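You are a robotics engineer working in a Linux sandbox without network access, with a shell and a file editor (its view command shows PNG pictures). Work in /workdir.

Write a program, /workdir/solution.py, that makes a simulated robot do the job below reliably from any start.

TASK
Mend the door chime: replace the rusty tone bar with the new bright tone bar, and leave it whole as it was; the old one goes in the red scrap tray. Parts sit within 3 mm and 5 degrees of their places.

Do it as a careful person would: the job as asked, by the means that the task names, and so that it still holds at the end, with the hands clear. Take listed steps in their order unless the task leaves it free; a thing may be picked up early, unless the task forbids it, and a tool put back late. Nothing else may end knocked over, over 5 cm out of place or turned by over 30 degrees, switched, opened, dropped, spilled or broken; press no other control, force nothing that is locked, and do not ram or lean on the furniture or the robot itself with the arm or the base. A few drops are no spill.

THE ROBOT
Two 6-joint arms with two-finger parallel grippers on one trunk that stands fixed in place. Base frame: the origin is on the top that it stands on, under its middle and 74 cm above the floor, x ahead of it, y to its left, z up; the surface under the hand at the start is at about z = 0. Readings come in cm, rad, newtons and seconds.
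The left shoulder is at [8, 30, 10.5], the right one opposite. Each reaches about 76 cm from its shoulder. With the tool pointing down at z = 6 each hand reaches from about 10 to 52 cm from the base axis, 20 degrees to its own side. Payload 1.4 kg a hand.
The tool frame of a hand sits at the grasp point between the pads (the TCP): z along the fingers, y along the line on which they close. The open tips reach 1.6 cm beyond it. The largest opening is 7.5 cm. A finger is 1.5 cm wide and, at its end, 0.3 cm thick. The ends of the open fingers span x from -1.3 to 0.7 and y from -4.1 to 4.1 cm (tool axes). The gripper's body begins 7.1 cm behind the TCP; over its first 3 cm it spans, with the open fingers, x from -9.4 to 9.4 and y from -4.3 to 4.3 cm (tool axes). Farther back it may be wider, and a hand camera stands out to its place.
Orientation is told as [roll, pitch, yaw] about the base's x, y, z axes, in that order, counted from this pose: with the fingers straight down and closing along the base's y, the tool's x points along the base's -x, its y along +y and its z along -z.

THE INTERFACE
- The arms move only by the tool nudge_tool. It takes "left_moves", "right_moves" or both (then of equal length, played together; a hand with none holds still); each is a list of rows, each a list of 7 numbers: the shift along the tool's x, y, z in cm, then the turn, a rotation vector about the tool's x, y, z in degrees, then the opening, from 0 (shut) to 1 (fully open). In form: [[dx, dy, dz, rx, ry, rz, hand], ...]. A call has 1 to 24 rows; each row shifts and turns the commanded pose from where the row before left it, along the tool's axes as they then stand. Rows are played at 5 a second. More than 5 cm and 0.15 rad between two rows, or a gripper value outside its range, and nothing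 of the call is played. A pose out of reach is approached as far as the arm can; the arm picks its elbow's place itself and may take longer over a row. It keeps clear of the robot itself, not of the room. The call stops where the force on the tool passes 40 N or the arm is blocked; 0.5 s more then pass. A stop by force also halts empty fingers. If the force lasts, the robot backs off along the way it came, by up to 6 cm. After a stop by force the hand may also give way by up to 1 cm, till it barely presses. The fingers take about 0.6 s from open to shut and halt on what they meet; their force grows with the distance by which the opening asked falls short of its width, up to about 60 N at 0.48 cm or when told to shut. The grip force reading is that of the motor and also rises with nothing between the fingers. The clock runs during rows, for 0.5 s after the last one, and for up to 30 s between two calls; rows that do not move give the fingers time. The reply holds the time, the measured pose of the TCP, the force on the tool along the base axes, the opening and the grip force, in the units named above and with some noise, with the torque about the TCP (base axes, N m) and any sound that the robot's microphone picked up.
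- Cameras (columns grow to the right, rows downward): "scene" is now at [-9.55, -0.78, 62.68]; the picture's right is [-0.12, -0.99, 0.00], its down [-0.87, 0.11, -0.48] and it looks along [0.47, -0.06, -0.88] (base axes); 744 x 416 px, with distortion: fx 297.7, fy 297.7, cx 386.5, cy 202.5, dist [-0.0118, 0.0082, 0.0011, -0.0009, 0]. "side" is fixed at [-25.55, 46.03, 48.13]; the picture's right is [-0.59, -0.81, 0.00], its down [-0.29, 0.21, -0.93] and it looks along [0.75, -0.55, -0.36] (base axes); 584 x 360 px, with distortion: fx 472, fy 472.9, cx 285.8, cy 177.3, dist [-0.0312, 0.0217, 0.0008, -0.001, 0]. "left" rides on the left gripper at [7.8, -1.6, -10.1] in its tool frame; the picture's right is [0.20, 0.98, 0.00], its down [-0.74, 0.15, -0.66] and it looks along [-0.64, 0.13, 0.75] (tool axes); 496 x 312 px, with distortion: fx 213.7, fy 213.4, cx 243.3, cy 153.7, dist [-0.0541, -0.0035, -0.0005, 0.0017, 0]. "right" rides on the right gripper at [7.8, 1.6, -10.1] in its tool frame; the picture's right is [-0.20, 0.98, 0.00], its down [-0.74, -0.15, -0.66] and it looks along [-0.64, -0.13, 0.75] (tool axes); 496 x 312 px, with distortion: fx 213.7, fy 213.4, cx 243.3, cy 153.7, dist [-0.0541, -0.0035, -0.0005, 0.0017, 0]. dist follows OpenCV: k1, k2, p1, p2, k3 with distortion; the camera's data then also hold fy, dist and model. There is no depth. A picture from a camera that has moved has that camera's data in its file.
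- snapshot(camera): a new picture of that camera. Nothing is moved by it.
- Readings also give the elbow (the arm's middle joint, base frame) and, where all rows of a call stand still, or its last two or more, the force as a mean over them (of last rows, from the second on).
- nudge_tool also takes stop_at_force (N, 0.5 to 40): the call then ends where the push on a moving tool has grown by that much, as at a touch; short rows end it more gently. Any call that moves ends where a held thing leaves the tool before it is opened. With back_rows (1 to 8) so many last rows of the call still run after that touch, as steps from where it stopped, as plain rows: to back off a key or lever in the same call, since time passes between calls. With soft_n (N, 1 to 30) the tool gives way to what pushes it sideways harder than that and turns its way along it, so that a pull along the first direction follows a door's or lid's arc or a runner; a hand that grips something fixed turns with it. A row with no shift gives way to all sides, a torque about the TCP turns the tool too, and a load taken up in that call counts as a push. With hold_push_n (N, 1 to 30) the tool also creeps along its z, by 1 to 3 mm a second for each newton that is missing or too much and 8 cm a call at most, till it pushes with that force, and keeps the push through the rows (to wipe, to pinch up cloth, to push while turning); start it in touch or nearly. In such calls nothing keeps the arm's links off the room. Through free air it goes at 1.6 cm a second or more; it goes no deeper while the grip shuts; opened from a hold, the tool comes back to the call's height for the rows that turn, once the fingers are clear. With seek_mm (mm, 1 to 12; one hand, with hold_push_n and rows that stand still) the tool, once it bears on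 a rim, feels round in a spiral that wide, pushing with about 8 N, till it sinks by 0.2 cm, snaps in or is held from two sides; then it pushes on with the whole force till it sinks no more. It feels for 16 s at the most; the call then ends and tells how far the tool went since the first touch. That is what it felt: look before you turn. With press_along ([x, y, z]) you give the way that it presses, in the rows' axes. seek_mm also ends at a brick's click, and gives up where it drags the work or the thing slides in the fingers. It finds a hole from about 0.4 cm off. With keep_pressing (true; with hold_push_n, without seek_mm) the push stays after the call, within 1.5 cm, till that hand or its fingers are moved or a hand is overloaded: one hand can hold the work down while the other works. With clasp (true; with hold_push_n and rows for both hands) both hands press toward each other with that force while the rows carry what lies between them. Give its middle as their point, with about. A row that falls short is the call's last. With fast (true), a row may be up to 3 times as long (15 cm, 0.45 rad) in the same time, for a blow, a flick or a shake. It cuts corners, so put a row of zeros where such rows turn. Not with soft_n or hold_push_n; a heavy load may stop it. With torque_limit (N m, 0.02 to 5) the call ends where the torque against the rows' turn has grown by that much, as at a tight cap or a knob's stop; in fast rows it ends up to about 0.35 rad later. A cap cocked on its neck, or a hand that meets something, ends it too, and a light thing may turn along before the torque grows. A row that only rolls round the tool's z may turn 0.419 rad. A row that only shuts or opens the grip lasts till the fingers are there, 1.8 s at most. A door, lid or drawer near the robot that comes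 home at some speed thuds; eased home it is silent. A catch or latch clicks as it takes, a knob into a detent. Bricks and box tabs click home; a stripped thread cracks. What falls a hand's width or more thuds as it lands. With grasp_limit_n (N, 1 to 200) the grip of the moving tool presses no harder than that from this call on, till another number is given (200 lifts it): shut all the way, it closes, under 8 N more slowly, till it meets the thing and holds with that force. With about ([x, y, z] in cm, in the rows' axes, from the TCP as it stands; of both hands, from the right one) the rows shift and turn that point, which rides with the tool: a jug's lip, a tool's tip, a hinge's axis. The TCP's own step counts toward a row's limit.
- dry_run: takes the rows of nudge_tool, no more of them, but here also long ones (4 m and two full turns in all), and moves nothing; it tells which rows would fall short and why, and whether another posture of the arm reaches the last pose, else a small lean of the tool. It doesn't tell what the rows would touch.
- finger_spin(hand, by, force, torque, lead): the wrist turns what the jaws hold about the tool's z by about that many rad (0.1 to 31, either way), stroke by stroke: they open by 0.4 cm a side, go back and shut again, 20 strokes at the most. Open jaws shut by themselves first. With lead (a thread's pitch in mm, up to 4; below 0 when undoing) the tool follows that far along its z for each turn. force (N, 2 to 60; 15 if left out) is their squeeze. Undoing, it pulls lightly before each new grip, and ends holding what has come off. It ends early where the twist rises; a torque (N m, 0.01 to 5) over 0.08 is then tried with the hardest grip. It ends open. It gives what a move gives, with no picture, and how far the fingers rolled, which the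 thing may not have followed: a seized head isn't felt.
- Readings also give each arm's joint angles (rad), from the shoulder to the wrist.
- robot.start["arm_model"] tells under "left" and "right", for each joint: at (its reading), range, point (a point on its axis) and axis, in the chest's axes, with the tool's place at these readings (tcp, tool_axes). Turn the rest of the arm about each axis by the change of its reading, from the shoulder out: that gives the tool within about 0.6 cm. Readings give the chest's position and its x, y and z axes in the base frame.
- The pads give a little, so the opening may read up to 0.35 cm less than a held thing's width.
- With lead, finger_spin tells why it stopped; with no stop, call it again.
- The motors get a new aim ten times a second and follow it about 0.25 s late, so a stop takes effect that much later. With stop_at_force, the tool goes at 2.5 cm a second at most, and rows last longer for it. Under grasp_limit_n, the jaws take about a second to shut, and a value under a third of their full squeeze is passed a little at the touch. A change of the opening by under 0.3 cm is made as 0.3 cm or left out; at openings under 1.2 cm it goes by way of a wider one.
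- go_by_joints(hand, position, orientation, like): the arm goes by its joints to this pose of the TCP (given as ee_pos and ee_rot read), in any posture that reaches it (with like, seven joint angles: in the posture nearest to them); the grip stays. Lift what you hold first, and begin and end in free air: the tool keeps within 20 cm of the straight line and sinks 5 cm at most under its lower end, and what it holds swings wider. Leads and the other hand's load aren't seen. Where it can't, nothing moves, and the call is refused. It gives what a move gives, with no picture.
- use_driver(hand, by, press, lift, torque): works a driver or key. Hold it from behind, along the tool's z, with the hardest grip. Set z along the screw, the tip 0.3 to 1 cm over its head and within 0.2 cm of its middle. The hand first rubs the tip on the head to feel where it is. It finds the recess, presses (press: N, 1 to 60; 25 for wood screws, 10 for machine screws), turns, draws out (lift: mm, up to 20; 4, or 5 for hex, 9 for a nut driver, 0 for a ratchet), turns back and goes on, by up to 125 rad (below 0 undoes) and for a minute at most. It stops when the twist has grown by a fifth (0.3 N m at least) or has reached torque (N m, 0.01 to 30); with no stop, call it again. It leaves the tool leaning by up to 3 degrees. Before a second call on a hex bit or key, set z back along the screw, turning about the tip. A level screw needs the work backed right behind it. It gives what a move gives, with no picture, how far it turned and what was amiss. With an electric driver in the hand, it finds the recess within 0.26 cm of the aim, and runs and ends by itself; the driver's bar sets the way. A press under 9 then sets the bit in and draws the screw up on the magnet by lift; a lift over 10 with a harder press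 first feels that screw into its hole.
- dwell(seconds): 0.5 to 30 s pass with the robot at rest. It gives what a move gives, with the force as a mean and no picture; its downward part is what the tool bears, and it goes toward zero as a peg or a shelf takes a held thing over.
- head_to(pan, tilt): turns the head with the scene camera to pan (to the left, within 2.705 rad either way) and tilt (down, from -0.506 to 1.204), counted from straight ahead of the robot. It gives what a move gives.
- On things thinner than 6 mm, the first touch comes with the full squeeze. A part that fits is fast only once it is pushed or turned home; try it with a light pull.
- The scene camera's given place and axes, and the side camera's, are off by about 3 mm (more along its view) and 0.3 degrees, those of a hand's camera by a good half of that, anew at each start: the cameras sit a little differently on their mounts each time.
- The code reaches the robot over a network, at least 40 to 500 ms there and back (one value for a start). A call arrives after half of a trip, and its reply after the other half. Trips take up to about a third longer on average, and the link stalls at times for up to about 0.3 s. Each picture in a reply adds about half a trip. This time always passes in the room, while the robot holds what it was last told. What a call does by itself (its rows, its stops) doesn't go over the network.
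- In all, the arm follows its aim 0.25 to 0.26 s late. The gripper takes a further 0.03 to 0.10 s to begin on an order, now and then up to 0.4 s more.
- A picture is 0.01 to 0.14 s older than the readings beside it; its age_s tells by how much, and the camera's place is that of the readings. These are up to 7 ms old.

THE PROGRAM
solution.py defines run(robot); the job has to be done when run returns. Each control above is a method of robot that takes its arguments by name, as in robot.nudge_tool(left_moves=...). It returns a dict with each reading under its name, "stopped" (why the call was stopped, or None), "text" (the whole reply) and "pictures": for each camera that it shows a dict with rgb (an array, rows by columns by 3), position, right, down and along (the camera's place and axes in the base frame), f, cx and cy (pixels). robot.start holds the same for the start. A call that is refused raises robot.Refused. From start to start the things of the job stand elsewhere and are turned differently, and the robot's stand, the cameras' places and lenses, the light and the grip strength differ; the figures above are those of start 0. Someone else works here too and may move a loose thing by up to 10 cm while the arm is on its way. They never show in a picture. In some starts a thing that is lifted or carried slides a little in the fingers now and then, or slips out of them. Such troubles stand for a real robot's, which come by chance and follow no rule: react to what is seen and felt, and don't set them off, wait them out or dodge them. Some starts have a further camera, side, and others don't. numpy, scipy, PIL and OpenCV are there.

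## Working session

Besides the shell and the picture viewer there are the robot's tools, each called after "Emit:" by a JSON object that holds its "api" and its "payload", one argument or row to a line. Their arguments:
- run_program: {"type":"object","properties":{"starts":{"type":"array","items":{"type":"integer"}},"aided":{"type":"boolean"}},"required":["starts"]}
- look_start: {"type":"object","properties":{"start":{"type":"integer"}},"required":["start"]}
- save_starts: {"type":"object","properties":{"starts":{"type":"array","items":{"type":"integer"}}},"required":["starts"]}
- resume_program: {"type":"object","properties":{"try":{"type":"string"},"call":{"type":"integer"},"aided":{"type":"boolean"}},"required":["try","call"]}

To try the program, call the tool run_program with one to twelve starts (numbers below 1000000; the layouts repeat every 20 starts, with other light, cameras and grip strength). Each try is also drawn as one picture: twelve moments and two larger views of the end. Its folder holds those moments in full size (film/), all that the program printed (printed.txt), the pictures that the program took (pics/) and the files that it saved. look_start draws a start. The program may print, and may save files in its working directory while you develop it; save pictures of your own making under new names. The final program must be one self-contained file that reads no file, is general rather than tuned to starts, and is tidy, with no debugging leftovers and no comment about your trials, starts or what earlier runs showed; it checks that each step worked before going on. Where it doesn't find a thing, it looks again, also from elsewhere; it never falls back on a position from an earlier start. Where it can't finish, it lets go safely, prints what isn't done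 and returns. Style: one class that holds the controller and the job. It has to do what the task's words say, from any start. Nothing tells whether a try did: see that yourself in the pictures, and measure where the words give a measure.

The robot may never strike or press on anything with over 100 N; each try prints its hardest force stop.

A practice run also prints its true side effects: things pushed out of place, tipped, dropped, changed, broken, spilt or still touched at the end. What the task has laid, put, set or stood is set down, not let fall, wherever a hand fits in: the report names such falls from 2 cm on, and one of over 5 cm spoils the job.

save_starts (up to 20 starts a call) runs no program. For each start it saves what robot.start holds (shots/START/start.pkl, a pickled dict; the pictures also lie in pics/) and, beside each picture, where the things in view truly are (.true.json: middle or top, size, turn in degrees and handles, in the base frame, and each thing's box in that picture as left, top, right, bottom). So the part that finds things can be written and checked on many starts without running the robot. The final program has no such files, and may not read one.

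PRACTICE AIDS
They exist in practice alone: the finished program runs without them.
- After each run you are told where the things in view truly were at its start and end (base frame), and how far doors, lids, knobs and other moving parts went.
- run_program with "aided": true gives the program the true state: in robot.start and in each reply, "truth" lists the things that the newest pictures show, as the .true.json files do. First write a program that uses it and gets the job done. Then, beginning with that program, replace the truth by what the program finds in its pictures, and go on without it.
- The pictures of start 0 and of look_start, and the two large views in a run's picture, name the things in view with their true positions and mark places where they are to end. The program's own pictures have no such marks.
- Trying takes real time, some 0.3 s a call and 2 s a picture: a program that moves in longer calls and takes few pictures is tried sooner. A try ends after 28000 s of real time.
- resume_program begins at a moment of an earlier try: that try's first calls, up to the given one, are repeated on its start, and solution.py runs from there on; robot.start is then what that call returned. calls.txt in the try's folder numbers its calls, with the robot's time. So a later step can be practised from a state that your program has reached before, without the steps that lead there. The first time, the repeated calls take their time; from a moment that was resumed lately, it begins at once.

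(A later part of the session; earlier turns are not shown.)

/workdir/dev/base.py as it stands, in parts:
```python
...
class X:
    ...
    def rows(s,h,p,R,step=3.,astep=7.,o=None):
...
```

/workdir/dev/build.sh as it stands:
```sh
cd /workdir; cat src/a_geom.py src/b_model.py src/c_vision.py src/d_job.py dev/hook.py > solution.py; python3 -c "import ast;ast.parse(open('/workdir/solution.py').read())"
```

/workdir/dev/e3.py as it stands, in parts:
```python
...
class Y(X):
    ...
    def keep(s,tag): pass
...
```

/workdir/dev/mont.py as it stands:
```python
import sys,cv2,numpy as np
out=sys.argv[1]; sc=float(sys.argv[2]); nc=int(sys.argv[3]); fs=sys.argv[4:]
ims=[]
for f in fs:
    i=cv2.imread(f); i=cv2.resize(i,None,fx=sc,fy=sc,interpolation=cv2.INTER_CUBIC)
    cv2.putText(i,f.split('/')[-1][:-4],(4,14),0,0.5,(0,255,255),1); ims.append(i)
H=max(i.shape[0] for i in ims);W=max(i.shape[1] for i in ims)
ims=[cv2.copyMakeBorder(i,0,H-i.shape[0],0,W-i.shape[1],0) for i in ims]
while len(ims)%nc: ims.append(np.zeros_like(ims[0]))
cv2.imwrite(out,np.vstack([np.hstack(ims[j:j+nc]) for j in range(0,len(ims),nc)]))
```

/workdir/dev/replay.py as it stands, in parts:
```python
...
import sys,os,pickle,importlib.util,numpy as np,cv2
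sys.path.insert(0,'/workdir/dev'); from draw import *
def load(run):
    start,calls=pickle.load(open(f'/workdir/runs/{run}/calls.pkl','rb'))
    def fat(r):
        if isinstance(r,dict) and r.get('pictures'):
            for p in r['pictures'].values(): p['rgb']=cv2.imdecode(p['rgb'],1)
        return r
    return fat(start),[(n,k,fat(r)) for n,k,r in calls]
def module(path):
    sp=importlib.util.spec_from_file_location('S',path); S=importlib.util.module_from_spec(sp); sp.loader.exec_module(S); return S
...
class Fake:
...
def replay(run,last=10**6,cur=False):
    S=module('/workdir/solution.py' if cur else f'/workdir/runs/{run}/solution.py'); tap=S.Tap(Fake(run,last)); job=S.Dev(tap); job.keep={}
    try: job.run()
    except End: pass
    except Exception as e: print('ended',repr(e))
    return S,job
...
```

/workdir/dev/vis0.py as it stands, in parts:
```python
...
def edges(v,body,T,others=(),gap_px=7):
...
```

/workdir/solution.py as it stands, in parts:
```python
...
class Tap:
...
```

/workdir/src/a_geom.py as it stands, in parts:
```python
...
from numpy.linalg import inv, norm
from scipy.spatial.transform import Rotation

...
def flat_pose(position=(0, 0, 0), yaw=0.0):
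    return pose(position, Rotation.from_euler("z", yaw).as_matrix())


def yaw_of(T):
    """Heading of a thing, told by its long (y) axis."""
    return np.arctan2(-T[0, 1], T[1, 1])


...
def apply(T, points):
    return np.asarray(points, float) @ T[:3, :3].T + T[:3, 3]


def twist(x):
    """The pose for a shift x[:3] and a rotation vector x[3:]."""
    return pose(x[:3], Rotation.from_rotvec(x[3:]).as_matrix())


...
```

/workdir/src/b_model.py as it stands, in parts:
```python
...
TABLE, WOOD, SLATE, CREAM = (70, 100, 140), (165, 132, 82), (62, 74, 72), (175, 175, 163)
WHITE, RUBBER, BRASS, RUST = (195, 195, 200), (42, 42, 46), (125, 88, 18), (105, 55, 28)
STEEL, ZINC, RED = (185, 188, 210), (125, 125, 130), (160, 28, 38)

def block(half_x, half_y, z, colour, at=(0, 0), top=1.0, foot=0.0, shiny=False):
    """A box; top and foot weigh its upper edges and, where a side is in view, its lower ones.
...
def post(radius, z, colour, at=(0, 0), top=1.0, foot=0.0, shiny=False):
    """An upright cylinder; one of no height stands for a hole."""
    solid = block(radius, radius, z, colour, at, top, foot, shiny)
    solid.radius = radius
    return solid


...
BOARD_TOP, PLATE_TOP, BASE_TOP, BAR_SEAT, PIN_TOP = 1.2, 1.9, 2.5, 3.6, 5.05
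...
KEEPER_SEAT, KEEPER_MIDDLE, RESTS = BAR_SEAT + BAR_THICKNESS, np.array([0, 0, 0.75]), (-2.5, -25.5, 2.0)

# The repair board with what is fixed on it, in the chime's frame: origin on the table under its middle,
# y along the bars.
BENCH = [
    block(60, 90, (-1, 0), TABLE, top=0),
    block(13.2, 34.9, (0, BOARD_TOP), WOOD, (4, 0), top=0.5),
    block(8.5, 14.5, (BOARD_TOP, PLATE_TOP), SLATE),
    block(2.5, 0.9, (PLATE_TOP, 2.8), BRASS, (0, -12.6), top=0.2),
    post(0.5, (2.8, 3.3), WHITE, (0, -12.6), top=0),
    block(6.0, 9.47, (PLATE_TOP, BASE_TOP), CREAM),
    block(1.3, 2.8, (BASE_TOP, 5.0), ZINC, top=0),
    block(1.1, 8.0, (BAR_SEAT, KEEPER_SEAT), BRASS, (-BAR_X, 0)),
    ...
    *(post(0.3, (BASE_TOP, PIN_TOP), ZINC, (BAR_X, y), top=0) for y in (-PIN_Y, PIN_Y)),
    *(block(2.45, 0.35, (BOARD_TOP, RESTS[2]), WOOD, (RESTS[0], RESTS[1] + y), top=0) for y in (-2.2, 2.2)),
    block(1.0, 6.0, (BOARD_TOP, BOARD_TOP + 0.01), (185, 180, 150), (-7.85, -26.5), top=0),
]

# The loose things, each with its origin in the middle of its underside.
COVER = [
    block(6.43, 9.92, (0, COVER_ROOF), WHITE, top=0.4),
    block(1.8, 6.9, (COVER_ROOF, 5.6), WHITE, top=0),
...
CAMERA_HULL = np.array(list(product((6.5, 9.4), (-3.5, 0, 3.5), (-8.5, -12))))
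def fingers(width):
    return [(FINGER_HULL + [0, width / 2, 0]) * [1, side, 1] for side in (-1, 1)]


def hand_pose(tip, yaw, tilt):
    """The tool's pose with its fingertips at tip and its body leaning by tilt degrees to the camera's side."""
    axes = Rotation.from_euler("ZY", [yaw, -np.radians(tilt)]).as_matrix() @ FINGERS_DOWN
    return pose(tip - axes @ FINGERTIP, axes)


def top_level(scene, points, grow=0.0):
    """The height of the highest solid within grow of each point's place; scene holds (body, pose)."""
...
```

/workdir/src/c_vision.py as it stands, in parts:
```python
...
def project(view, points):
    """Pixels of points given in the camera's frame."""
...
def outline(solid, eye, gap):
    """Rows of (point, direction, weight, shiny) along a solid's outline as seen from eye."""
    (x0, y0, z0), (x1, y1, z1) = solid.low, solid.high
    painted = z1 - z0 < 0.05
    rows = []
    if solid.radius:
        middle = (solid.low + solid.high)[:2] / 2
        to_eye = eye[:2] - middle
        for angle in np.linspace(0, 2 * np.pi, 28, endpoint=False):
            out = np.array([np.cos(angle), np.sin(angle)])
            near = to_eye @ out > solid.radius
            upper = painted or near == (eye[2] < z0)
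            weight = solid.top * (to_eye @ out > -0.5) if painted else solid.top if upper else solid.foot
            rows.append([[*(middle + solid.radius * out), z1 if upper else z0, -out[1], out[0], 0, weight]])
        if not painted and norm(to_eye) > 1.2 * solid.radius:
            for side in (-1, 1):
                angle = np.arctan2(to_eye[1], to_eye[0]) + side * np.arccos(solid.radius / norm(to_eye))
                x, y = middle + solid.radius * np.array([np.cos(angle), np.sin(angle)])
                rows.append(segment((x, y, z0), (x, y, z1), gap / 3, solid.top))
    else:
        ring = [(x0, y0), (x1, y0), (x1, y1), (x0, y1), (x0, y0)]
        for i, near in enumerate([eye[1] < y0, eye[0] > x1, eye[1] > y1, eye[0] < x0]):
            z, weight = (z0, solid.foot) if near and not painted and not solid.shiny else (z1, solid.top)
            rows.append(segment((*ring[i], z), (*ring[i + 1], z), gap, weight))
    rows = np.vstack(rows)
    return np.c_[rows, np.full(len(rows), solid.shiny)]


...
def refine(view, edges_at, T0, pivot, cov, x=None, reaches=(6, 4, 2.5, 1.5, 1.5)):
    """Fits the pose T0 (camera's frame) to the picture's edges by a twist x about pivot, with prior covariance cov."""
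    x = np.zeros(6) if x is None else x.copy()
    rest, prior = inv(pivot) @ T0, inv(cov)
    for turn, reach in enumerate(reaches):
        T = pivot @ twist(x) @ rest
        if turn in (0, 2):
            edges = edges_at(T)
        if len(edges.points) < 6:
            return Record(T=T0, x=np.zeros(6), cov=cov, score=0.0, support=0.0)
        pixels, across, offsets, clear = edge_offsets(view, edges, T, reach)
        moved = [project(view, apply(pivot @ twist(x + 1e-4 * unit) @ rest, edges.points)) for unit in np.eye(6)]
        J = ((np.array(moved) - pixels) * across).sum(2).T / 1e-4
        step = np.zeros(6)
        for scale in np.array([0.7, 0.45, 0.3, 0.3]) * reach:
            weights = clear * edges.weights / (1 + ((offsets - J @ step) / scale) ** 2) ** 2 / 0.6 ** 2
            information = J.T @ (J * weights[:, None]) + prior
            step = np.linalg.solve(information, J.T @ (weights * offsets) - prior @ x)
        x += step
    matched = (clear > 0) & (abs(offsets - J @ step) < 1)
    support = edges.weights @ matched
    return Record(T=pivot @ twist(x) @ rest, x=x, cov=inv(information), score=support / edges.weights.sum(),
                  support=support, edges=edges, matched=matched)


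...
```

```bash
cd /workdir && sed -n '190,240p' runs/012_start26/log.txt | cut -c1-170; ls runs/012_start26/pics/*.png | sed 's/.*\///' | awk -F_ '$1>170 && $1<215' | tr '\n' ' '
```

```text
171 184.1 look right sc 0.99 sup 134 x [-0.06 0.05 0.02][0.0 -0.0 -0.0] g [0.9 0.9 0.9]
171 184.1 see keeper sc 1.00 sup 38 at [0.12 5.35 2.50][0.0 -0.0 -0.0] x [0.01 0.00 -0.00][0.0 -0.0 0.1]
172 185.7 move r tip [0.19 5.28 4.71] lead [-0.10 0.12 -0.38] F [0.2 0.0 0.3] w 3.29 off [0.06 -0.07 0.37]
173 185.7 look right sc 0.97 sup 133 x [-0.08 0.06 0.00][0.0 -0.0 -0.0] g [0.9 0.9 1.0]
173 185.7 see keeper sc 0.95 sup 38 at [0.11 5.35 2.50][0.0 0.0 -0.0] x [-0.01 -0.00 0.00][0.0 0.0 -0.0]
174 187.4 settled r tip [0.09 5.38 4.30] lead [-0.09 0.10 -0.30] F [0.6 -0.6 0.3] w 2.69 off [-0.02 0.03 -0.04]
175 188.5 sink r tip [0.10 5.45 3.71] lead [-0.10 0.03 -0.30] F [0.3 -0.3 0.3] w 2.69 off [-0.01 0.11 0.86]
176 189.5 sink r tip [0.03 5.34 3.10] lead [-0.04 0.08 -0.29] F [-0.6 -0.8 1.3] w 2.69 off [-0.08 -0.00 0.25]
177 190.3 sink r tip [0.08 5.34 2.84] lead [-0.04 0.08 -0.24] F [0.0 -0.8 -0.1] w 2.69 off [-0.03 -0.00 -0.00]
178 191.7 gripped r tip [-0.03 5.45 2.80] lead [0.07 -0.03 -0.20] F [-0.1 0.6 1.8] w 1.40 
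179 191.7 look right sc 1.00 sup 124 x [-0.08 0.06 0.00][-0.1 0.0 -0.1] g [0.8 0.8 0.9]
179 191.7 see keeper sc 0.83 sup 5 at [0.13 5.42 2.50][0.0 0.0 -0.0] x [0.02 0.07 0.00][0.0 0.0 -0.0]
180   STOP stopped in row 11 (right hand): the held thing left the tool; the commanded pose is now the measured one
180 195.0 MISHAP the keeper slipped out of the fingers
182 197.7 move r tip [-4.11 -3.88 9.91] lead [0.02 -0.01 0.22] F [-0.3 -1.4 -1.0] w 1.11 off [-0.02 0.01 -0.22]
183 199.3 move r tip [-4.10 -10.66 13.76] lead [0.02 -0.27 0.24] F [-0.5 0.4 0.7] w 7.48 off [-0.01 0.27 -0.24]
184 199.3 look right sc 0.97 sup 125 x [0.09 0.04 0.08][-0.1 0.3 -0.0] g [0.9 0.9 1.0]
184 199.3 see keeper sc 0.49 sup 16 at [-21.80 -4.57 -0.00][0.0 -0.0 0.0] x [0.07 -0.44 -0.00][0.0 -0.0 0.0]
184 199.3 see keeper sc 0.60 sup 19 at [-19.82 -3.87 0.00][-0.0 0.0 0.1] x [-0.14 0.06 0.00][-0.0 0.0 0.1]
184 199.3 see keeper sc 0.68 sup 21 at [-17.18 -3.79 0.00][0.0 -0.0 0.0] x [-0.31 0.14 0.00][0.0 -0.0 0.0]
184 199.3 see keeper sc 0.63 sup 19 at [-14.27 -3.83 -0.00][-0.0 0.0 0.2] x [1.40 0.09 -0.00][-0.0 0.0 0.2]
185 201.9 move r tip [-0.03 -16.99 11.50] lead [0.19 0.03 0.00] F [-0.1 -0.6 0.5] w 7.48 off [-0.22 -0.09 -0.07]
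186 201.9 look scene sc 0.93 sup 79 x [0.15 0.15 0.33][-0.1 -0.1 0.2] g [1.0 1.1 1.1]
186 201.9 see keeper sc 0.70 sup 21 at [39.12 12.73 0.01][0.0 -0.0 0.0] x [1.12 0.12 0.01][0.0 -0.0 0.0]
186 201.9 see keeper sc 0.85 sup 21 at [-4.56 16.61 1.20][0.0 -0.0 0.0] x [0.04 0.01 0.00][0.0 -0.0 0.0]
186 201.9 see keeper sc 0.77 sup 23 at [39.57 12.49 -0.00][-0.0 0.0 -0.0] x [-0.03 -0.12 -0.00][-0.0 0.0 -0.0]
186 201.9 see keeper sc 0.87 sup 26 at [25.09 -11.50 0.00][-0.0 0.0 0.1] x [0.49 0.10 0.00][-0.0 0.0 0.1]
187 208.4 move r tip [24.44 -11.44 5.40] lead [0.65 -0.06 -1.19] F [-2.1 -0.2 0.9] w 3.16 off [-0.64 0.05 1.21]
188 208.4 look right sc 0.98 sup 24 x [0.18 -0.13 0.12][0.4 0.3 -0.0] g [1.1 1.2 1.3]
188 208.4 see keeper sc 0.31 sup 12 at [26.71 -9.68 0.01][-0.0 -0.0 0.1] x [1.62 1.81 0.00][-0.0 -0.0 -0.0]
188 208.4 see keeper sc 0.35 sup 12 at [29.87 -4.14 0.02][0.0 0.0 0.0] x [0.78 0.55 0.02][0.0 0.0 -0.0]
188 208.4 see keeper sc 0.30 sup 10 at [27.24 -20.13 0.00][0.0 0.0 0.0] x [0.15 0.17 0.00][0.0 0.0 -0.0]
188 208.4 see keeper sc 0.36 sup 12 at [30.01 -3.92 -0.02][0.0 0.0 0.0] x [-0.28 -0.62 -0.02][0.0 0.0 0.0]
188 208.4 see keeper sc 0.33 sup 11 at [31.57 -2.33 0.00][-0.0 0.0 0.0] x [0.28 0.17 0.00][-0.0 0.0 -0.0]
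189 212.2 move r tip [2.28 -4.91 13.81] lead [-0.30 -0.06 0.13] F [0.7 -0.6 0.3] w 7.46 off [0.35 0.02 -0.19]
190 212.2 look right sc 0.97 sup 144 x [0.01 -0.01 0.05][0.0 0.1 -0.1] g [0.9 0.9 0.9]
190 212.2 see keeper sc 0.43 sup 11 at [-10.49 7.99 -0.00][-0.0 0.0 0.0] x [0.19 -0.08 -0.00][-0.0 0.0 -0.0]
190 212.2 see keeper sc 0.86 sup 10 at [-4.76 16.85 1.21][0.0 -0.0 0.0] x [-0.68 0.37 0.01][0.0 -0.0 0.0]
190 212.2 see keeper sc 0.43 sup 12 at [-14.33 -3.73 -0.00][0.0 0.0 0.0] x [0.34 0.20 -0.00][0.0 0.0 0.0]
190 212.2 see keeper sc 0.30 sup 10 at [-17.08 -4.34 -0.00][0.0 0.0 0.0] x [-0.00 -0.41 -0.00][0.0 0.0 0.0]
191 215.5 move r tip [-9.98 -16.67 13.93] lead [-0.09 -0.27 0.02] F [0.3 0.5 0.1] w 7.46 off [0.09 0.24 -0.06]
192 215.5 look right sc 0.99 sup 17 x [-0.01 0.04 0.02][-0.0 0.1 -0.0] g [0.9 0.9 1.0]
192 215.5 see keeper sc 0.54 sup 17 at [-15.11 -3.97 0.00][-0.0 0.0 0.0] x [-0.23 0.16 0.00][-0.0 0.0 0.0]
192 215.5 see keeper sc 0.52 sup 16 at [-13.20 -3.91 0.00][0.0 -0.0 0.0] x [0.07 0.41 0.00][0.0 -0.0 0.0]
192 215.5 see keeper sc 0.30 sup 10 at [-10.39 1.84 0.00][-0.0 -0.0 0.0] x [-0.11 0.37 0.00][-0.0 -0.0 -0.0]
192 215.5 see keeper sc 0.25 sup 7 at [-10.01 9.98 -0.00][-0.0 -0.0 0.0] x [0.07 -0.09 -0.00][-0.0 -0.0 -0.0]
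193 218.7 move r tip [-0.35 -28.81 13.95] lead [0.31 -0.19 0.04] F [0.0 0.4 -1.0] w 7.46 off [-0.34 0.19 -0.05]
194 218.7 look right sc 0.98 sup 38 x [0.13 -0.01 0.02][0.0 0.2 -0.0] g [1.1 1.1 1.1]
194 218.7 see keeper sc 0.26 sup 8 at [11.90 -38.04 -0.00][0.0 -0.0 0.0] x [-0.31 -0.25 -0.00][0.0 -0.0 -0.0]
194 218.7 see keeper sc 0.35 sup 6 at [-8.97 -33.15 -0.00][-0.0 0.0 -0.0] x [0.63 0.65 -0.00][-0.0 0.0 -0.0]
194 218.7 see keeper sc 0.24 sup 8 at [2.35 -35.64 0.00][-0.0 0.0 0.0] x [0.55 -0.04 0.00][-0.0 0.0 0.0]
173_right.png 176_right.png 180_right.png 181_right.png 193_right.png 196_right.png 198_right.png 200_right.png 207_right.png 213_right.png 
```

```bash
cd /workdir && NC=2 SC=1.5 RAW=1 python3 dev/replay.py 012_start26 171 184 190 196
```

```text
The rusty bar slipped out of the fingers.
The bright bar slipped out of the fingers.
The keeper slipped out of the fingers.
```

View /tmp/a.png

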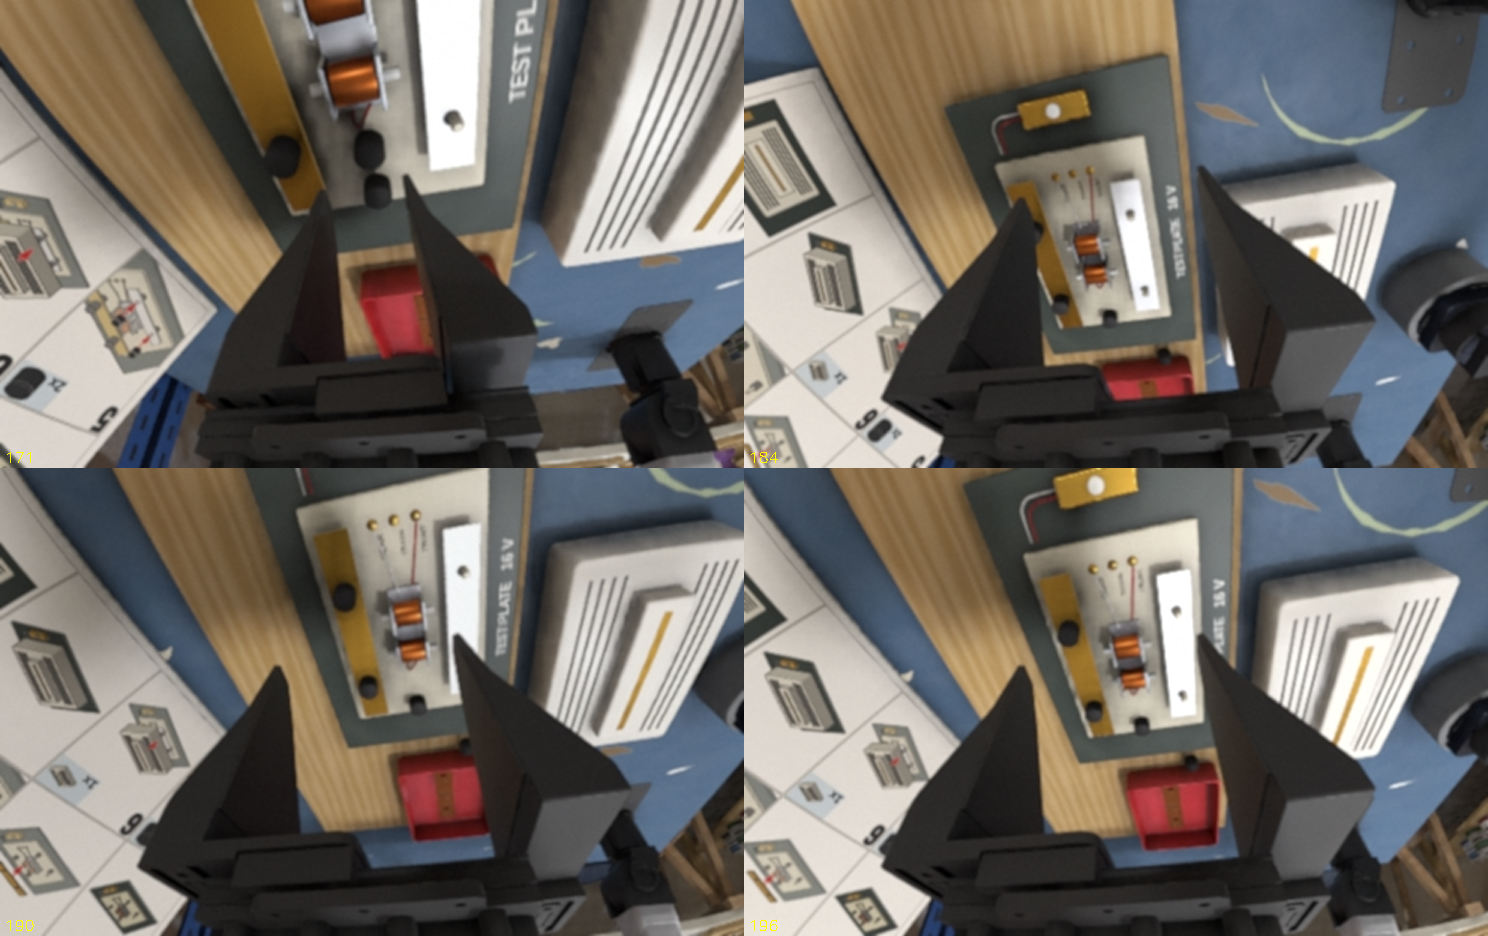

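```bash
cd /workdir && grep -E "see keeper" runs/012_start26/log.txt | awk '$1>190' | grep -E "at \[-[45]\.[0-9]+ 1[67]\." | cut -c1-130 | head -30; grep -E " move " runs/012_start26/log.txt | awk '$1>190 && $1<240' | cut -c1-70
```

```text
196 222.3 see keeper sc 0.82 sup 19 at [-4.58 16.98 1.20][0.0 0.0 0.0] x [0.03 0.38 0.00][0.0 0.0 -0.0]
214 251.0 see keeper sc 0.84 sup 22 at [-4.57 16.60 1.20][0.0 -0.0 0.0] x [0.03 -0.00 0.00][0.0 -0.0 0.0]
216 257.0 see keeper sc 0.52 sup 17 at [-4.52 16.78 1.20][0.0 -0.0 0.0] x [0.05 0.18 0.00][-0.0 -0.0 -0.0]
216 257.0 see keeper sc 0.52 sup 17 at [-4.53 16.78 1.20][-0.0 -0.0 0.0] x [0.05 0.18 0.00][-0.0 -0.0 -0.0]
218 262.0 see keeper sc 0.73 sup 17 at [-4.57 16.94 1.20][-0.0 0.0 0.0] x [-0.09 0.27 0.00][-0.0 0.0 0.0]
224 272.2 see keeper sc 0.87 sup 20 at [-4.58 17.00 1.20][0.0 0.0 0.0] x [0.02 0.41 0.00][0.0 0.0 0.0]
242 301.2 see keeper sc 0.83 sup 20 at [-4.32 16.63 1.20][-0.0 -0.0 0.0] x [0.28 0.03 0.00][-0.0 -0.0 -0.0]
244 307.2 see keeper sc 0.46 sup 16 at [-4.56 16.73 1.20][-0.0 -0.0 0.0] x [-0.24 0.09 0.00][-0.0 -0.0 -0.0]
244 307.2 see keeper sc 0.55 sup 19 at [-4.57 16.73 1.20][-0.0 -0.0 -0.1] x [-0.05 0.10 0.00][-0.0 -0.0 -0.1]
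246 312.2 see keeper sc 0.84 sup 21 at [-4.48 16.88 1.20][-0.0 0.0 0.0] x [0.00 0.20 0.00][-0.0 0.0 -0.0]
252 322.3 see keeper sc 0.82 sup 19 at [-4.58 17.02 1.20][0.0 0.0 0.0] x [0.02 0.43 0.00][0.0 0.0 -0.0]
272 357.3 see keeper sc 0.86 sup 21 at [-4.57 16.60 1.20][0.0 -0.0 0.0] x [0.03 0.00 0.00][0.0 -0.0 -0.0]
274 363.2 see keeper sc 0.51 sup 17 at [-4.52 16.78 1.20][0.0 -0.0 0.0] x [0.05 0.18 0.00][-0.0 0.0 0.0]
274 363.2 see keeper sc 0.51 sup 17 at [-4.52 16.78 1.20][-0.0 0.0 0.0] x [0.05 0.17 0.00][-0.0 0.0 -0.0]
276 367.0 see keeper sc 0.73 sup 17 at [-4.57 16.97 1.20][-0.0 0.0 0.0] x [-0.09 0.30 0.00][-0.0 0.0 0.0]
282 377.2 see keeper sc 0.87 sup 20 at [-4.54 16.98 1.20][-0.0 0.0 0.0] x [0.06 0.38 0.00][-0.0 0.0 -0.0]
191 215.5 move r tip [-9.98 -16.67 13.93] lead [-0.09 -0.27 0.02] F [0
193 218.7 move r tip [-0.35 -28.81 13.95] lead [0.31 -0.19 0.04] F [0.
195 222.3 move r tip [0.07 -7.31 13.99] lead [-0.05 0.23 0.00] F [-0.7
197 225.1 move r tip [0.07 -16.84 11.52] lead [0.09 -0.03 0.01] F [2.1
198 227.3 move l tip [-0.15 28.89 14.04] lead [0.15 0.10 -0.03] F [-1.
200 230.4 move l tip [-0.15 42.18 11.14] lead [0.05 0.15 0.09] F [1.0 
201 233.1 move r tip [-13.80 -28.78 14.14] lead [-0.19 -0.22 -0.14] F 
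203 235.4 move r tip [-13.70 -24.03 13.95] lead [-0.48 16.69 0.18] F [
205 238.6 move r tip [-0.26 -16.90 11.63] lead [0.44 0.01 -0.07] F [0.
206 241.2 move l tip [-14.10 28.75 13.92] lead [0.10 0.23 0.08] F [0.0
209 243.9 move l tip [-14.14 28.71 14.97] lead [-0.01 0.07 2.85] F [0.
210 246.5 move l tip [-0.43 42.55 11.43] lead [0.36 -0.22 -0.18] F [-0
211 248.4 move r tip [-4.20 -10.78 13.99] lead [0.13 -0.14 0.01] F [-1
213 251.0 move r tip [-0.16 -16.79 11.61] lead [0.29 -0.12 -0.06] F [-
215 257.0 move r tip [-4.59 16.85 5.74] lead [0.02 -0.23 -0.60] F [-0.
217 262.0 move r tip [1.69 -4.49 13.87] lead [0.22 -0.35 0.17] F [-1.7
219 265.4 move r tip [-9.88 -16.65 14.09] lead [-0.12 -0.35 -0.10] F [
221 268.6 move r tip [-0.31 -28.69 14.09] lead [0.29 -0.32 -0.10] F [-
223 272.2 move r tip [-0.17 -7.03 14.10] lead [0.18 -0.01 -0.12] F [0.
225 275.3 move r tip [0.10 -16.71 11.61] lead [0.08 -0.15 -0.07] F [1.
226 277.5 move l tip [-0.03 29.11 14.17] lead [0.04 -0.12 -0.16] F [-1
228 280.6 move l tip [0.01 42.49 11.51] lead [-0.08 -0.14 -0.27] F [0.
229 283.2 move r tip [-13.81 -28.70 14.10] lead [-0.18 -0.29 -0.10] F 
231 285.5 move r tip [-13.64 -23.80 14.02] lead [-0.53 16.47 0.11] F [
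233 288.7 move r tip [-0.24 -16.91 11.50] lead [0.42 0.07 0.08] F [-1.
234 291.4 move l tip [-14.05 28.91 14.11] lead [0.06 0.07 -0.11] F [0.
237 294.0 move l tip [-14.05 28.86 15.01] lead [-0.06 0.09 3.00] F [-0
238 296.7 move l tip [-0.22 42.60 11.29] lead [0.15 -0.26 -0.05] F [-0
239 298.5 move r tip [-4.19 -10.91 13.93] lead [0.11 -0.01 0.07] F [-0
```

```bash
cd /workdir && sed -n '/^203 /,/^210 /p' runs/012_start26/log.txt | cut -c1-200 | grep -v "see keeper"; cat > /tmp/v.py <<'E'
import sys; sys.path.insert(0,'/workdir/dev')
from replay import *
S,job=replay('012_start26',280)
ims=[]
for n in (199,216,244,274):
    v,f=job.keep[n]
    p=S.project(v,S.apply(np.linalg.inv(v.camera)@job.chime,[(-4.55,16.75,2.0)]))[0].astype(int)
    im=v.rgb[max(p[1]-35,0):p[1]+35,max(p[0]-45,0):p[0]+45].astype(np.uint8)[...,::-1]
    im=cv2.resize(im,(630,490),interpolation=cv2.INTER_CUBIC)
    im=(255*(im/255.)**0.55).astype(np.uint8)
    cv2.putText(im,str(n),(3,14),0,.5,(0,255,255)); ims.append(im)
cv2.imwrite('/tmp/a.png',np.vstack([np.hstack(ims[:2]),np.hstack(ims[2:])]))
E
python3 /tmp/v.py
```

```text
203 235.4 move r tip [-13.70 -24.03 13.95] lead [-0.48 16.69 0.18] F [-0.2 0.7 -1.1] w 7.46 off [0.29 -16.81 -0.09]
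204 235.4 look right sc 1.00 sup 16 x [-0.01 0.01 0.00][0.0 0.0 -0.0] g [1.0 1.0 1.1]
205 238.6 move r tip [-0.26 -16.90 11.63] lead [0.44 0.01 -0.07] F [0.1 -0.1 0.4] w 7.46 off [-0.44 -0.01 0.06]
206 241.2 move l tip [-14.10 28.75 13.92] lead [0.10 0.23 0.08] F [0.0 -0.7 0.2] w 7.50 off [-0.10 -0.24 -0.07]
207 241.2 look left sc 1.00 sup 9 x [0.03 0.02 -0.02][-0.1 -0.0 0.0] g [0.9 1.0 0.9]
207 241.2 MISHAP the keeper is nowhere to be seen
209 243.9 move l tip [-14.14 28.71 14.97] lead [-0.01 0.07 2.85] F [0.1 0.0 -0.5] w 7.50 off [-0.04 -0.04 -2.95]
210 246.5 move l tip [-0.43 42.55 11.43] lead [0.36 -0.22 -0.18] F [-0.3 0.0 -0.2] w 7.50 off [-0.36 0.22 0.19]
The rusty bar slipped out of the fingers.
The bright bar slipped out of the fingers.
The keeper slipped out of the fingers.
The keeper is nowhere to be seen.
The keeper is nowhere to be seen.
The keeper is nowhere to be seen.
```

View /tmp/a.png

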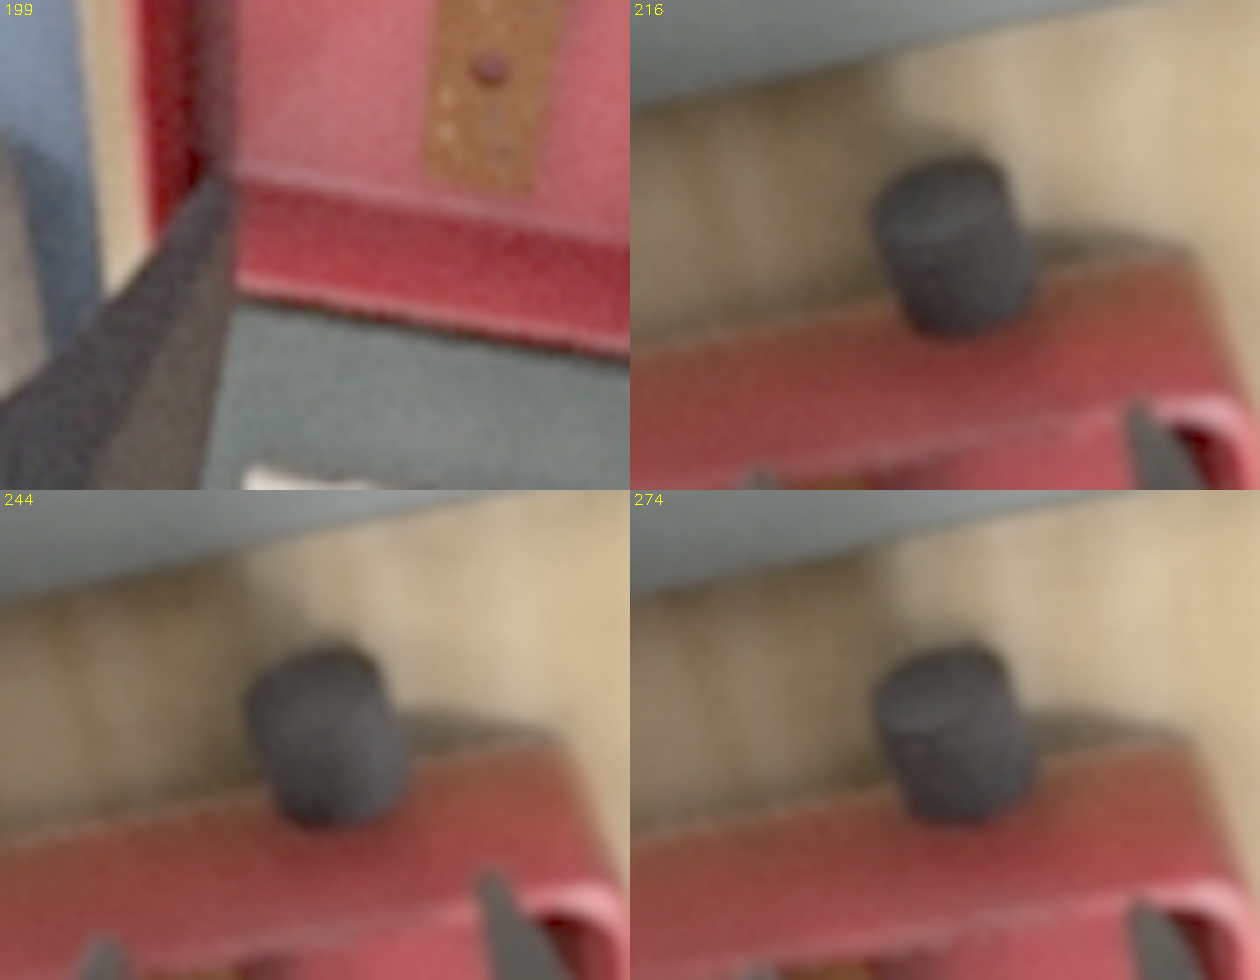

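```bash
cd /workdir && python3 - <<'E'
import json,pickle,numpy as np,glob,sys
for s in range(20):
    T={}
    for f in glob.glob(f'shots/{s}/pics/*.true.json'):
        for t in json.load(open(f))['things']:
            if 'centre' in t: T[t['name']]=t
    c=np.array(T['chime cover']['centre'][:2])
    print(s,c,[(n[:14],(np.array(t['centre'][:2])-c).round(0).tolist(),t.get('size',t.get('top_z'))) for n,t in T.items() if not any(k in n for k in('chime','bar','tray','keeper'))], (np.array(T['door chime leaflet']['centre'][:2])-c).round(1))
st=pickle.load(open('shots/0/start.pkl','rb')); print(np.round(st['arm_model']['right']['range'],2).tolist())
sys.path.insert(0,'dev'); from replay import *
s,c=load('012_start26'); print(c[202][2]['text'][:500]); print(list(c[202][2].keys()))
E
```

```text
0 [ 39.4 -13. ] [('orange crew t-', [10.0, -48.0], 14.1)] [28.5 -0.4]
1 [ 34.4 -13. ] [('orange crew t-', [10.0, -48.0], 14.1)] [28.5  2.2]
2 [ 34.4 -18. ] [('orange crew t-', [10.0, -48.0], 14.1)] [27.9  0. ]
3 [ 39.4 -13. ] [('orange crew t-', [10.0, -48.0], 14.1)] [29.2  0.7]
4 [ 34.4 -13. ] [('orange crew t-', [10.0, -48.0], 14.1)] [28.4  2.4]
5 [ 34.4 -13. ] [('orange crew t-', [10.0, -48.0], 14.1), ('load center bo', [6.0, 0.0], [94.0, 34.0, 2.0])] [29.   2.8]
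6 [ 34.4 -13. ] [('orange crew t-', [10.0, -48.0], 14.1)] [28.6  1. ]
7 [ 34.4 -18. ] [('orange crew t-', [10.0, -48.0], 14.1)] [29.  -0.8]
8 [39.4 -3. ] [('orange crew t-', [10.0, -48.0], 14.1)] [28.3  2. ]
9 [ 34.4 -13. ] [('orange crew t-', [10.0, -48.0], 14.1)] [28.6  2. ]
10 [ 34.4 -13. ] [('orange crew t-', [10.0, -48.0], 14.1)] [28.7  2.7]
11 [ 34.4 -18. ] [('orange crew t-', [10.0, -48.0], 14.1)] [28.3  2. ]
12 [39.4 -8. ] [('orange crew t-', [10.0, -48.0], 14.1)] [27.9  0. ]
13 [ 34.4 -13. ] [('orange crew t-', [10.0, -48.0], 14.1)] [27.9  0. ]
14 [39.4 -8. ] [('orange crew t-', [10.0, -48.0], 14.1)] [27.9  0. ]
15 [ 34.4 -13. ] [('orange crew t-', [10.0, -48.0], 14.1)] [27.9  0. ]
16 [ 34.4 -13. ] [('orange crew t-', [10.0, -48.0], 14.1)] [27.9  0. ]
17 [ 34.4 -13. ] [('orange crew t-', [10.0, -48.0], 14.1)] [27.9  0. ]
18 [ 34.4 -13. ] [('orange crew t-', [10.0, -48.0], 14.1)] [27.9  0. ]
19 [ 34.4 -13. ] [('orange crew t-', [10.0, -48.0], 14.1)] [27.9  0. ]
[[-2.58, 3.02], [-1.54, 2.06], [0.0, 0.0], [0.03, 3.05], [-1.54, 1.54], [0.03, 3.11], [-2.06, 2.06]]
t: 235.4
left_ee_pos: [34.55, 29.11, 12.35]
left_ee_rot: [-0.077, -0.203, -1.541]
left_contact_force: [0.1, 0.1, 0.5]
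left_torque: [0.0, 0.02, 0.02]
left_width: 7.5
left_finger_force: 0.1
left_joint angles: [0.061, 0.12, 0.0, 1.686, 1.396, 1.363, -1.494]
left_elbow: [11.09, 29.71, 36.7]
right_ee_pos: [20.65, -36.74, 15.28]
right_ee_rot: [0.018, 0.11, 1.529]
right_contact_force: [-0.2, 0.7, -1.1]
right_torque: [-0.02, -0.05, -0.03]
right_width: 7.46
right_finger_force: 0.0
right_joint angles: [-0
['stopped', 'text', 't', 'left_ee_pos', 'left_ee_rot', 'left_contact_force', 'left_torque', 'left_width', 'left_finger_force', 'left_joint angles', 'left_elbow', 'right_ee_pos', 'right_ee_rot', 'right_contact_force', 'right_torque', 'right_width', 'right_finger_force', 'right_joint angles', 'right_elbow', 'right hand out of reach, approached as far as the arm can', "right joints allow a turn about the tool's z of", 'chest position', 'chest axes', 'head pan, tilt', 'pictures']
```

```bash
cd /workdir && python3 - <<'E'
import json,glob
T={}
for f in glob.glob(f'shots/5/pics/*.true.json'):
    for t in json.load(open(f))['things']:
        if 'centre' in t: T[t['name']]=t
for t in T.values(): print({k:t[k] for k in t if k in('name','centre','size','yaw','foot_top_z')})
E
python3 dev/mont.py /tmp/a.png 0.9 2 shots/5/pics/000_scene.png shots/8/pics/000_scene.png
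```

```text
{'name': 'bright tone bar', 'centre': [31.9, -38.5, 2.2], 'size': [13.5, 2.2, 0.3], 'yaw': -90.0, 'foot_top_z': [2.0, 2.3]}
{'name': 'chime cover', 'centre': [34.4, -13.0, 4.8], 'size': [20.0, 13.0, 5.6], 'yaw': -90.0, 'foot_top_z': [2.0, 7.6]}
{'name': 'chime test plate', 'centre': [34.4, -13.0, 3.1], 'size': [29.0, 17.0, 3.8], 'yaw': -90.0, 'foot_top_z': [1.2, 5.0]}
{'name': 'chime repair board', 'centre': [38.4, -13.0, 1.0], 'size': [70.0, 26.5, 2.0], 'yaw': -90.0, 'foot_top_z': [0.0, 2.0]}
{'name': 'red scrap tray', 'centre': [32.4, 13.0, 2.7], 'size': [17.0, 11.0, 3.0], 'yaw': -90.0, 'foot_top_z': [1.2, 4.2]}
{'name': 'door chime leaflet', 'centre': [63.4, -10.2, 13.3], 'size': [42.0, 19.3, 26.5], 'yaw': -89.0, 'foot_top_z': [0.0, 26.5]}
{'name': 'orange crew t-shirt', 'centre': [44.1, -61.1, 4.6]}
{'name': 'load center board', 'centre': [40.0, -13.0, -24.1], 'size': [94.0, 34.0, 2.0], 'yaw': -90.0, 'foot_top_z': [-25.1, -23.1]}
```

View /tmp/a.png

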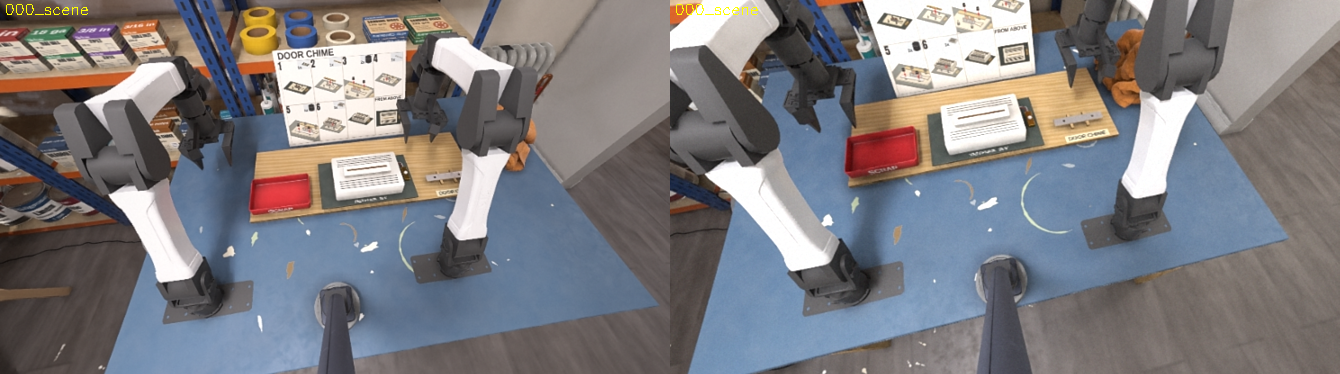

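```bash
cd /workdir && cp -r src src_v2 && python3 - <<'E'
import re
def sub(path, pairs):
    s=open(path).read()
    for a,b in pairs:
        assert s.count(a)==1,(s.count(a),a)
        s=s.replace(a,b)
    open(path,'w').write(s)

sub('src/b_model.py',[
('''# The repair board with what is fixed on it, in the chime's frame: origin on the table under its middle,
# y along the bars.
BENCH = [
    block(60, 90, (-1, 0), TABLE, top=0),
    block(13.2, 34.9, (0, BOARD_TOP), WOOD, (4, 0), top=0.5),
    block(8.5, 14.5, (BOARD_TOP, PLATE_TOP), SLATE),
    block(2.5, 0.9, (PLATE_TOP, 2.8), BRASS, (0, -12.6), top=0.2),
    post(0.5, (2.8, 3.3), WHITE, (0, -12.6), top=0),
    block(6.0, 9.47, (PLATE_TOP, BASE_TOP), CREAM),
''','''# The repair board and the chime that stands on it. Their origin is on the table under the chime's middle, with y
# along the bars.
BOARD = [
    block(60, 90, (-1, 0), TABLE, top=0),
    block(13.2, 34.9, (0, BOARD_TOP), WOOD, (4, 0), top=0.5),
    *(block(2.45, 0.35, (BOARD_TOP, RESTS[2]), WOOD, (RESTS[0], RESTS[1] + y), top=0) for y in (-2.2, 2.2)),
    block(1.0, 6.0, (BOARD_TOP, BOARD_TOP + 0.01), LABEL, (-7.85, -26.5), top=0),
]
CHIME = [
    block(6.0, 9.47, (PLATE_TOP, BASE_TOP), CREAM),
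    block(8.5, 14.5, (BOARD_TOP, PLATE_TOP), SLATE),
    block(2.5, 0.9, (PLATE_TOP, 2.8), BRASS, (0, -12.6), top=0.2),
    post(0.5, (2.8, 3.3), WHITE, (0, -12.6), top=0),
'''),
('''    *(block(2.45, 0.35, (BOARD_TOP, RESTS[2]), WOOD, (RESTS[0], RESTS[1] + y), top=0) for y in (-2.2, 2.2)),
    block(1.0, 6.0, (BOARD_TOP, BOARD_TOP + 0.01), (185, 180, 150), (-7.85, -26.5), top=0),
]

# The loose''',''']

# The loose'''),
('STEEL, ZINC, RED = (185, 188, 210), (125, 125, 130), (160, 28, 38)','STEEL, ZINC, RED, LABEL = (185, 188, 210), (125, 125, 130), (160, 28, 38), (185, 180, 150)'),
('''def hand_pose(tip''','''def hand_points(width):
    """Points of the hand that may meet something first."""
    return np.vstack([CAMERA_HULL, *((hull[:, None] + hull)[np.triu_indices(len(hull))] / 2 for hull in fingers(width))])


def hand_pose(tip'''),
])
open('src/b_model.py','a').write('''

def at_rest(plan, scene, T):
    """How a flat thing with that solid's outline comes to lie on the scene when it is let down at T."""
    half = plan.high[:2]
    spots = np.array(list(product(*(np.linspace(-0.9 * size, 0.9 * size, int(2 * size) + 2) for size in half))))
    spots = spots[(abs(spots) > 0.85 * half).any(1)]
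    level = top_level(scene, apply(T, np.c_[spots, np.zeros(len(spots))]))
    plane = linprog([1, 0, 0], -np.c_[np.ones(len(spots)), spots], -level, bounds=[(0, None), (-0.5, 0.5), (-0.5, 0.5)]).x
    return flat_pose((*T[:2, 3], plane[0]), yaw_of(T)) @ twist([0, 0, 0, np.arcsin(plane[2]), -np.arcsin(plane[1]), 0])
''')
sub('src/a_geom.py',[('from scipy.spatial','from scipy.optimize import linprog\nfrom scipy.spatial')])
sub('src/c_vision.py',[
('''        for angle in np.linspace(0, 2 * np.pi, 28, endpoint=False):
            out = np.array([np.cos(angle), np.sin(angle)])
            near = to_eye @ out > solid.radius
            upper = painted or near == (eye[2] < z0)
            weight = solid.top * (to_eye @ out > -0.5) if painted else solid.top if upper else solid.foot
            rows.append([[*(middle + solid.radius * out), z1 if upper else z0, -out[1], out[0], 0, weight]])
''','''        for angle in np.linspace(0, 2 * np.pi, 28, endpoint=False):
            out = np.array([np.cos(angle), np.sin(angle)])
            near = to_eye @ out > solid.radius
            upper = to_eye @ out > -0.5 if painted else near != (eye[2] > z1)
            lower = not painted and near != (eye[2] < z0)
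            rows.append([[*(middle + solid.radius * out), z, -out[1], out[0], 0, weight]
                         for z, weight in ((z1, solid.top * upper), (z0, solid.foot * lower))])
'''),
('''            return Record(T=T0, x=np.zeros(6), cov=cov, score=0.0, support=0.0)''','''            return Record(T=T0, x=np.zeros(6), cov=cov, score=0.0, ends=0.0, support=0.0)'''),
('''    support = edges.weights @ matched
    return Record(T=pivot @ twist(x) @ rest, x=x, cov=inv(information), score=support / edges.weights.sum(),
                  support=support, edges=edges, matched=matched)''','''    support, crosswise = edges.weights @ matched, edges.weights * edges.directions[:, 0] ** 2
    return Record(T=pivot @ twist(x) @ rest, x=x, cov=inv(information), score=support / edges.weights.sum(),
                  ends=crosswise @ matched / (crosswise.sum() + 0.5), support=support, edges=edges, matched=matched)'''),
])
E
cat > dev/t6.py <<'E'
import sys; sys.path.insert(0,'/workdir/dev')
from replay import *
for run in sys.argv[1:]:
    S=module(f'/workdir/runs/{run}/solution.py'); tap=S.Tap(Fake(run,10**6)); out={}
    class D(S.Dev):
        def note(s,kind,*a):
            if kind=='see' and not a[0].small and a[2].score>0.55:
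                t,v,f=a; T=v.camera@f.T
                if any(arm.held is t for arm in s.arms.values()): return
                c=f.edges.weights*f.edges.directions[:,0]**2
                out.setdefault(t.name,[]).append('%d:%.2f/%.2f(%.0f)y%.1f'%(s.robot.n,f.score,c@f.matched/(c.sum()+.5),c.sum(),T[1,3]-s.chime[1,3]))
    job=D(tap)
    import io,contextlib
    with contextlib.redirect_stdout(io.StringIO()):
        try: job.run()
        except End: pass
    for k,v in out.items(): print(run[-2:],k[:6],' '.join(v[:22]))
E
for r in 012_start20 012_start22 012_start26 012_start27 011_start28; do python3 dev/t6.py $r > /tmp/t6_$r.txt & done; wait; cat /tmp/t6_*.txt; nproc
```

```text
28 scrap  0:0.75/0.61(17)y26.2
28 cover 37:1.00/0.98(20)y-2.8
28 rusty  111:0.83/0.68(5)y8.3 111:0.89/0.86(3)y10.0 111:0.61/0.38(5)y3.1 111:0.72/0.29(6)y12.7 113:0.80/0.86(3)y9.6 113:0.68/0.22(4)y11.6 115:0.71/0.89(4)y9.9 117:0.63/0.91(5)y9.8 121:0.81/0.89(4)y9.9 123:0.71/0.91(5)y9.8 127:0.61/0.63(7)y9.8 131:0.74/0.89(4)y10.0 133:0.66/0.82(6)y9.9 137:0.81/0.89(4)y10.0 139:0.71/0.91(5)y9.9 146:0.59/0.59(8)y9.8
20 scrap  0:0.79/0.68(13)y25.4 93:0.93/0.80(2)y26.3
20 cover 22:1.00/0.97(19)y6.7 218:0.84/0.19(36)y-0.5 218:0.90/0.38(33)y-7.6 220:0.74/0.38(28)y-6.2 222:0.78/0.27(23)y-5.6 230:0.76/0.18(13)y-5.7 384:0.67/0.60(60)y9.1 388:0.77/0.44(42)y10.6 390:0.61/0.16(23)y10.5 392:0.55/0.31(21)y10.4 403:0.61/0.24(24)y10.1 418:0.60/0.33(20)y9.7 420:1.00/0.99(60)y8.3 420:0.55/0.11(55)y15.7 422:0.97/0.98(20)y8.4 424:0.98/0.98(20)y8.4 430:0.96/0.96(13)y8.4
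20 rusty  104:0.96/0.85(10)y26.4
20 bright 107:1.00/0.95(10)y-25.7 109:0.99/0.89(13)y-25.6 114:1.00/0.96(14)y-25.5 133:0.94/0.87(11)y0.0
22 scrap  0:0.93/0.90(24)y26.1 97:0.93/0.89(4)y26.4
22 cover 28:1.00/0.97(18)y11.5 227:1.00/0.98(22)y11.4 229:1.00/0.98(22)y11.4 236:1.00/0.96(13)y11.4 251:1.00/0.97(18)y-0.0
22 rusty  108:0.75/0.95(10)y26.4
22 bright 111:0.99/0.95(11)y-25.4 113:0.99/0.97(16)y-25.3 119:0.98/0.96(14)y-25.3 139:0.92/0.96(13)y-0.0
26 scrap  0:0.75/0.66(13)y25.5 110:1.00/0.94(8)y25.9
26 cover 24:1.00/0.98(20)y6.8
26 rusty  98:0.82/0.77(9)y10.4 98:0.82/0.89(6)y12.9 98:0.66/0.40(8)y6.4 98:0.57/0.33(6)y3.2 101:0.89/0.76(10)y10.0 103:0.90/0.87(11)y10.1 108:0.76/0.79(7)y10.1 121:0.59/0.56(10)y25.8
26 bright 124:0.96/0.95(10)y-25.6 126:0.99/0.97(16)y-25.5 132:0.96/0.96(14)y-25.6 137:0.98/0.96(12)y-23.4 137:0.98/0.96(12)y-23.4 137:0.72/0.51(12)y-20.4 137:0.66/0.35(6)y-30.7 139:0.98/0.95(11)y-23.4 141:0.98/0.96(14)y-23.3 148:0.99/0.96(14)y-23.3 169:0.97/0.87(11)y0.0
27 scrap  0:0.88/0.78(16)y26.1 94:0.88/0.67(4)y25.8
27 cover 25:1.00/0.97(18)y12.4 239:1.00/0.98(22)y12.4 241:1.00/0.98(21)y12.4 247:1.00/0.96(13)y12.4 274:0.99/0.96(20)y-0.0
27 rusty  104:0.99/0.95(10)y25.9
27 bright 107:1.00/0.95(10)y-25.6 109:0.99/0.89(13)y-25.5 115:0.99/0.95(12)y-25.5 120:1.00/0.96(12)y-21.6 120:1.00/0.96(12)y-21.6 120:0.78/0.43(9)y-18.5 120:0.60/0.54(12)y-13.8 122:0.99/0.89(13)y-21.5 124:1.00/0.97(15)y-21.4 130:1.00/0.96(12)y-21.6 149:0.99/0.95(10)y-0.0
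2
```

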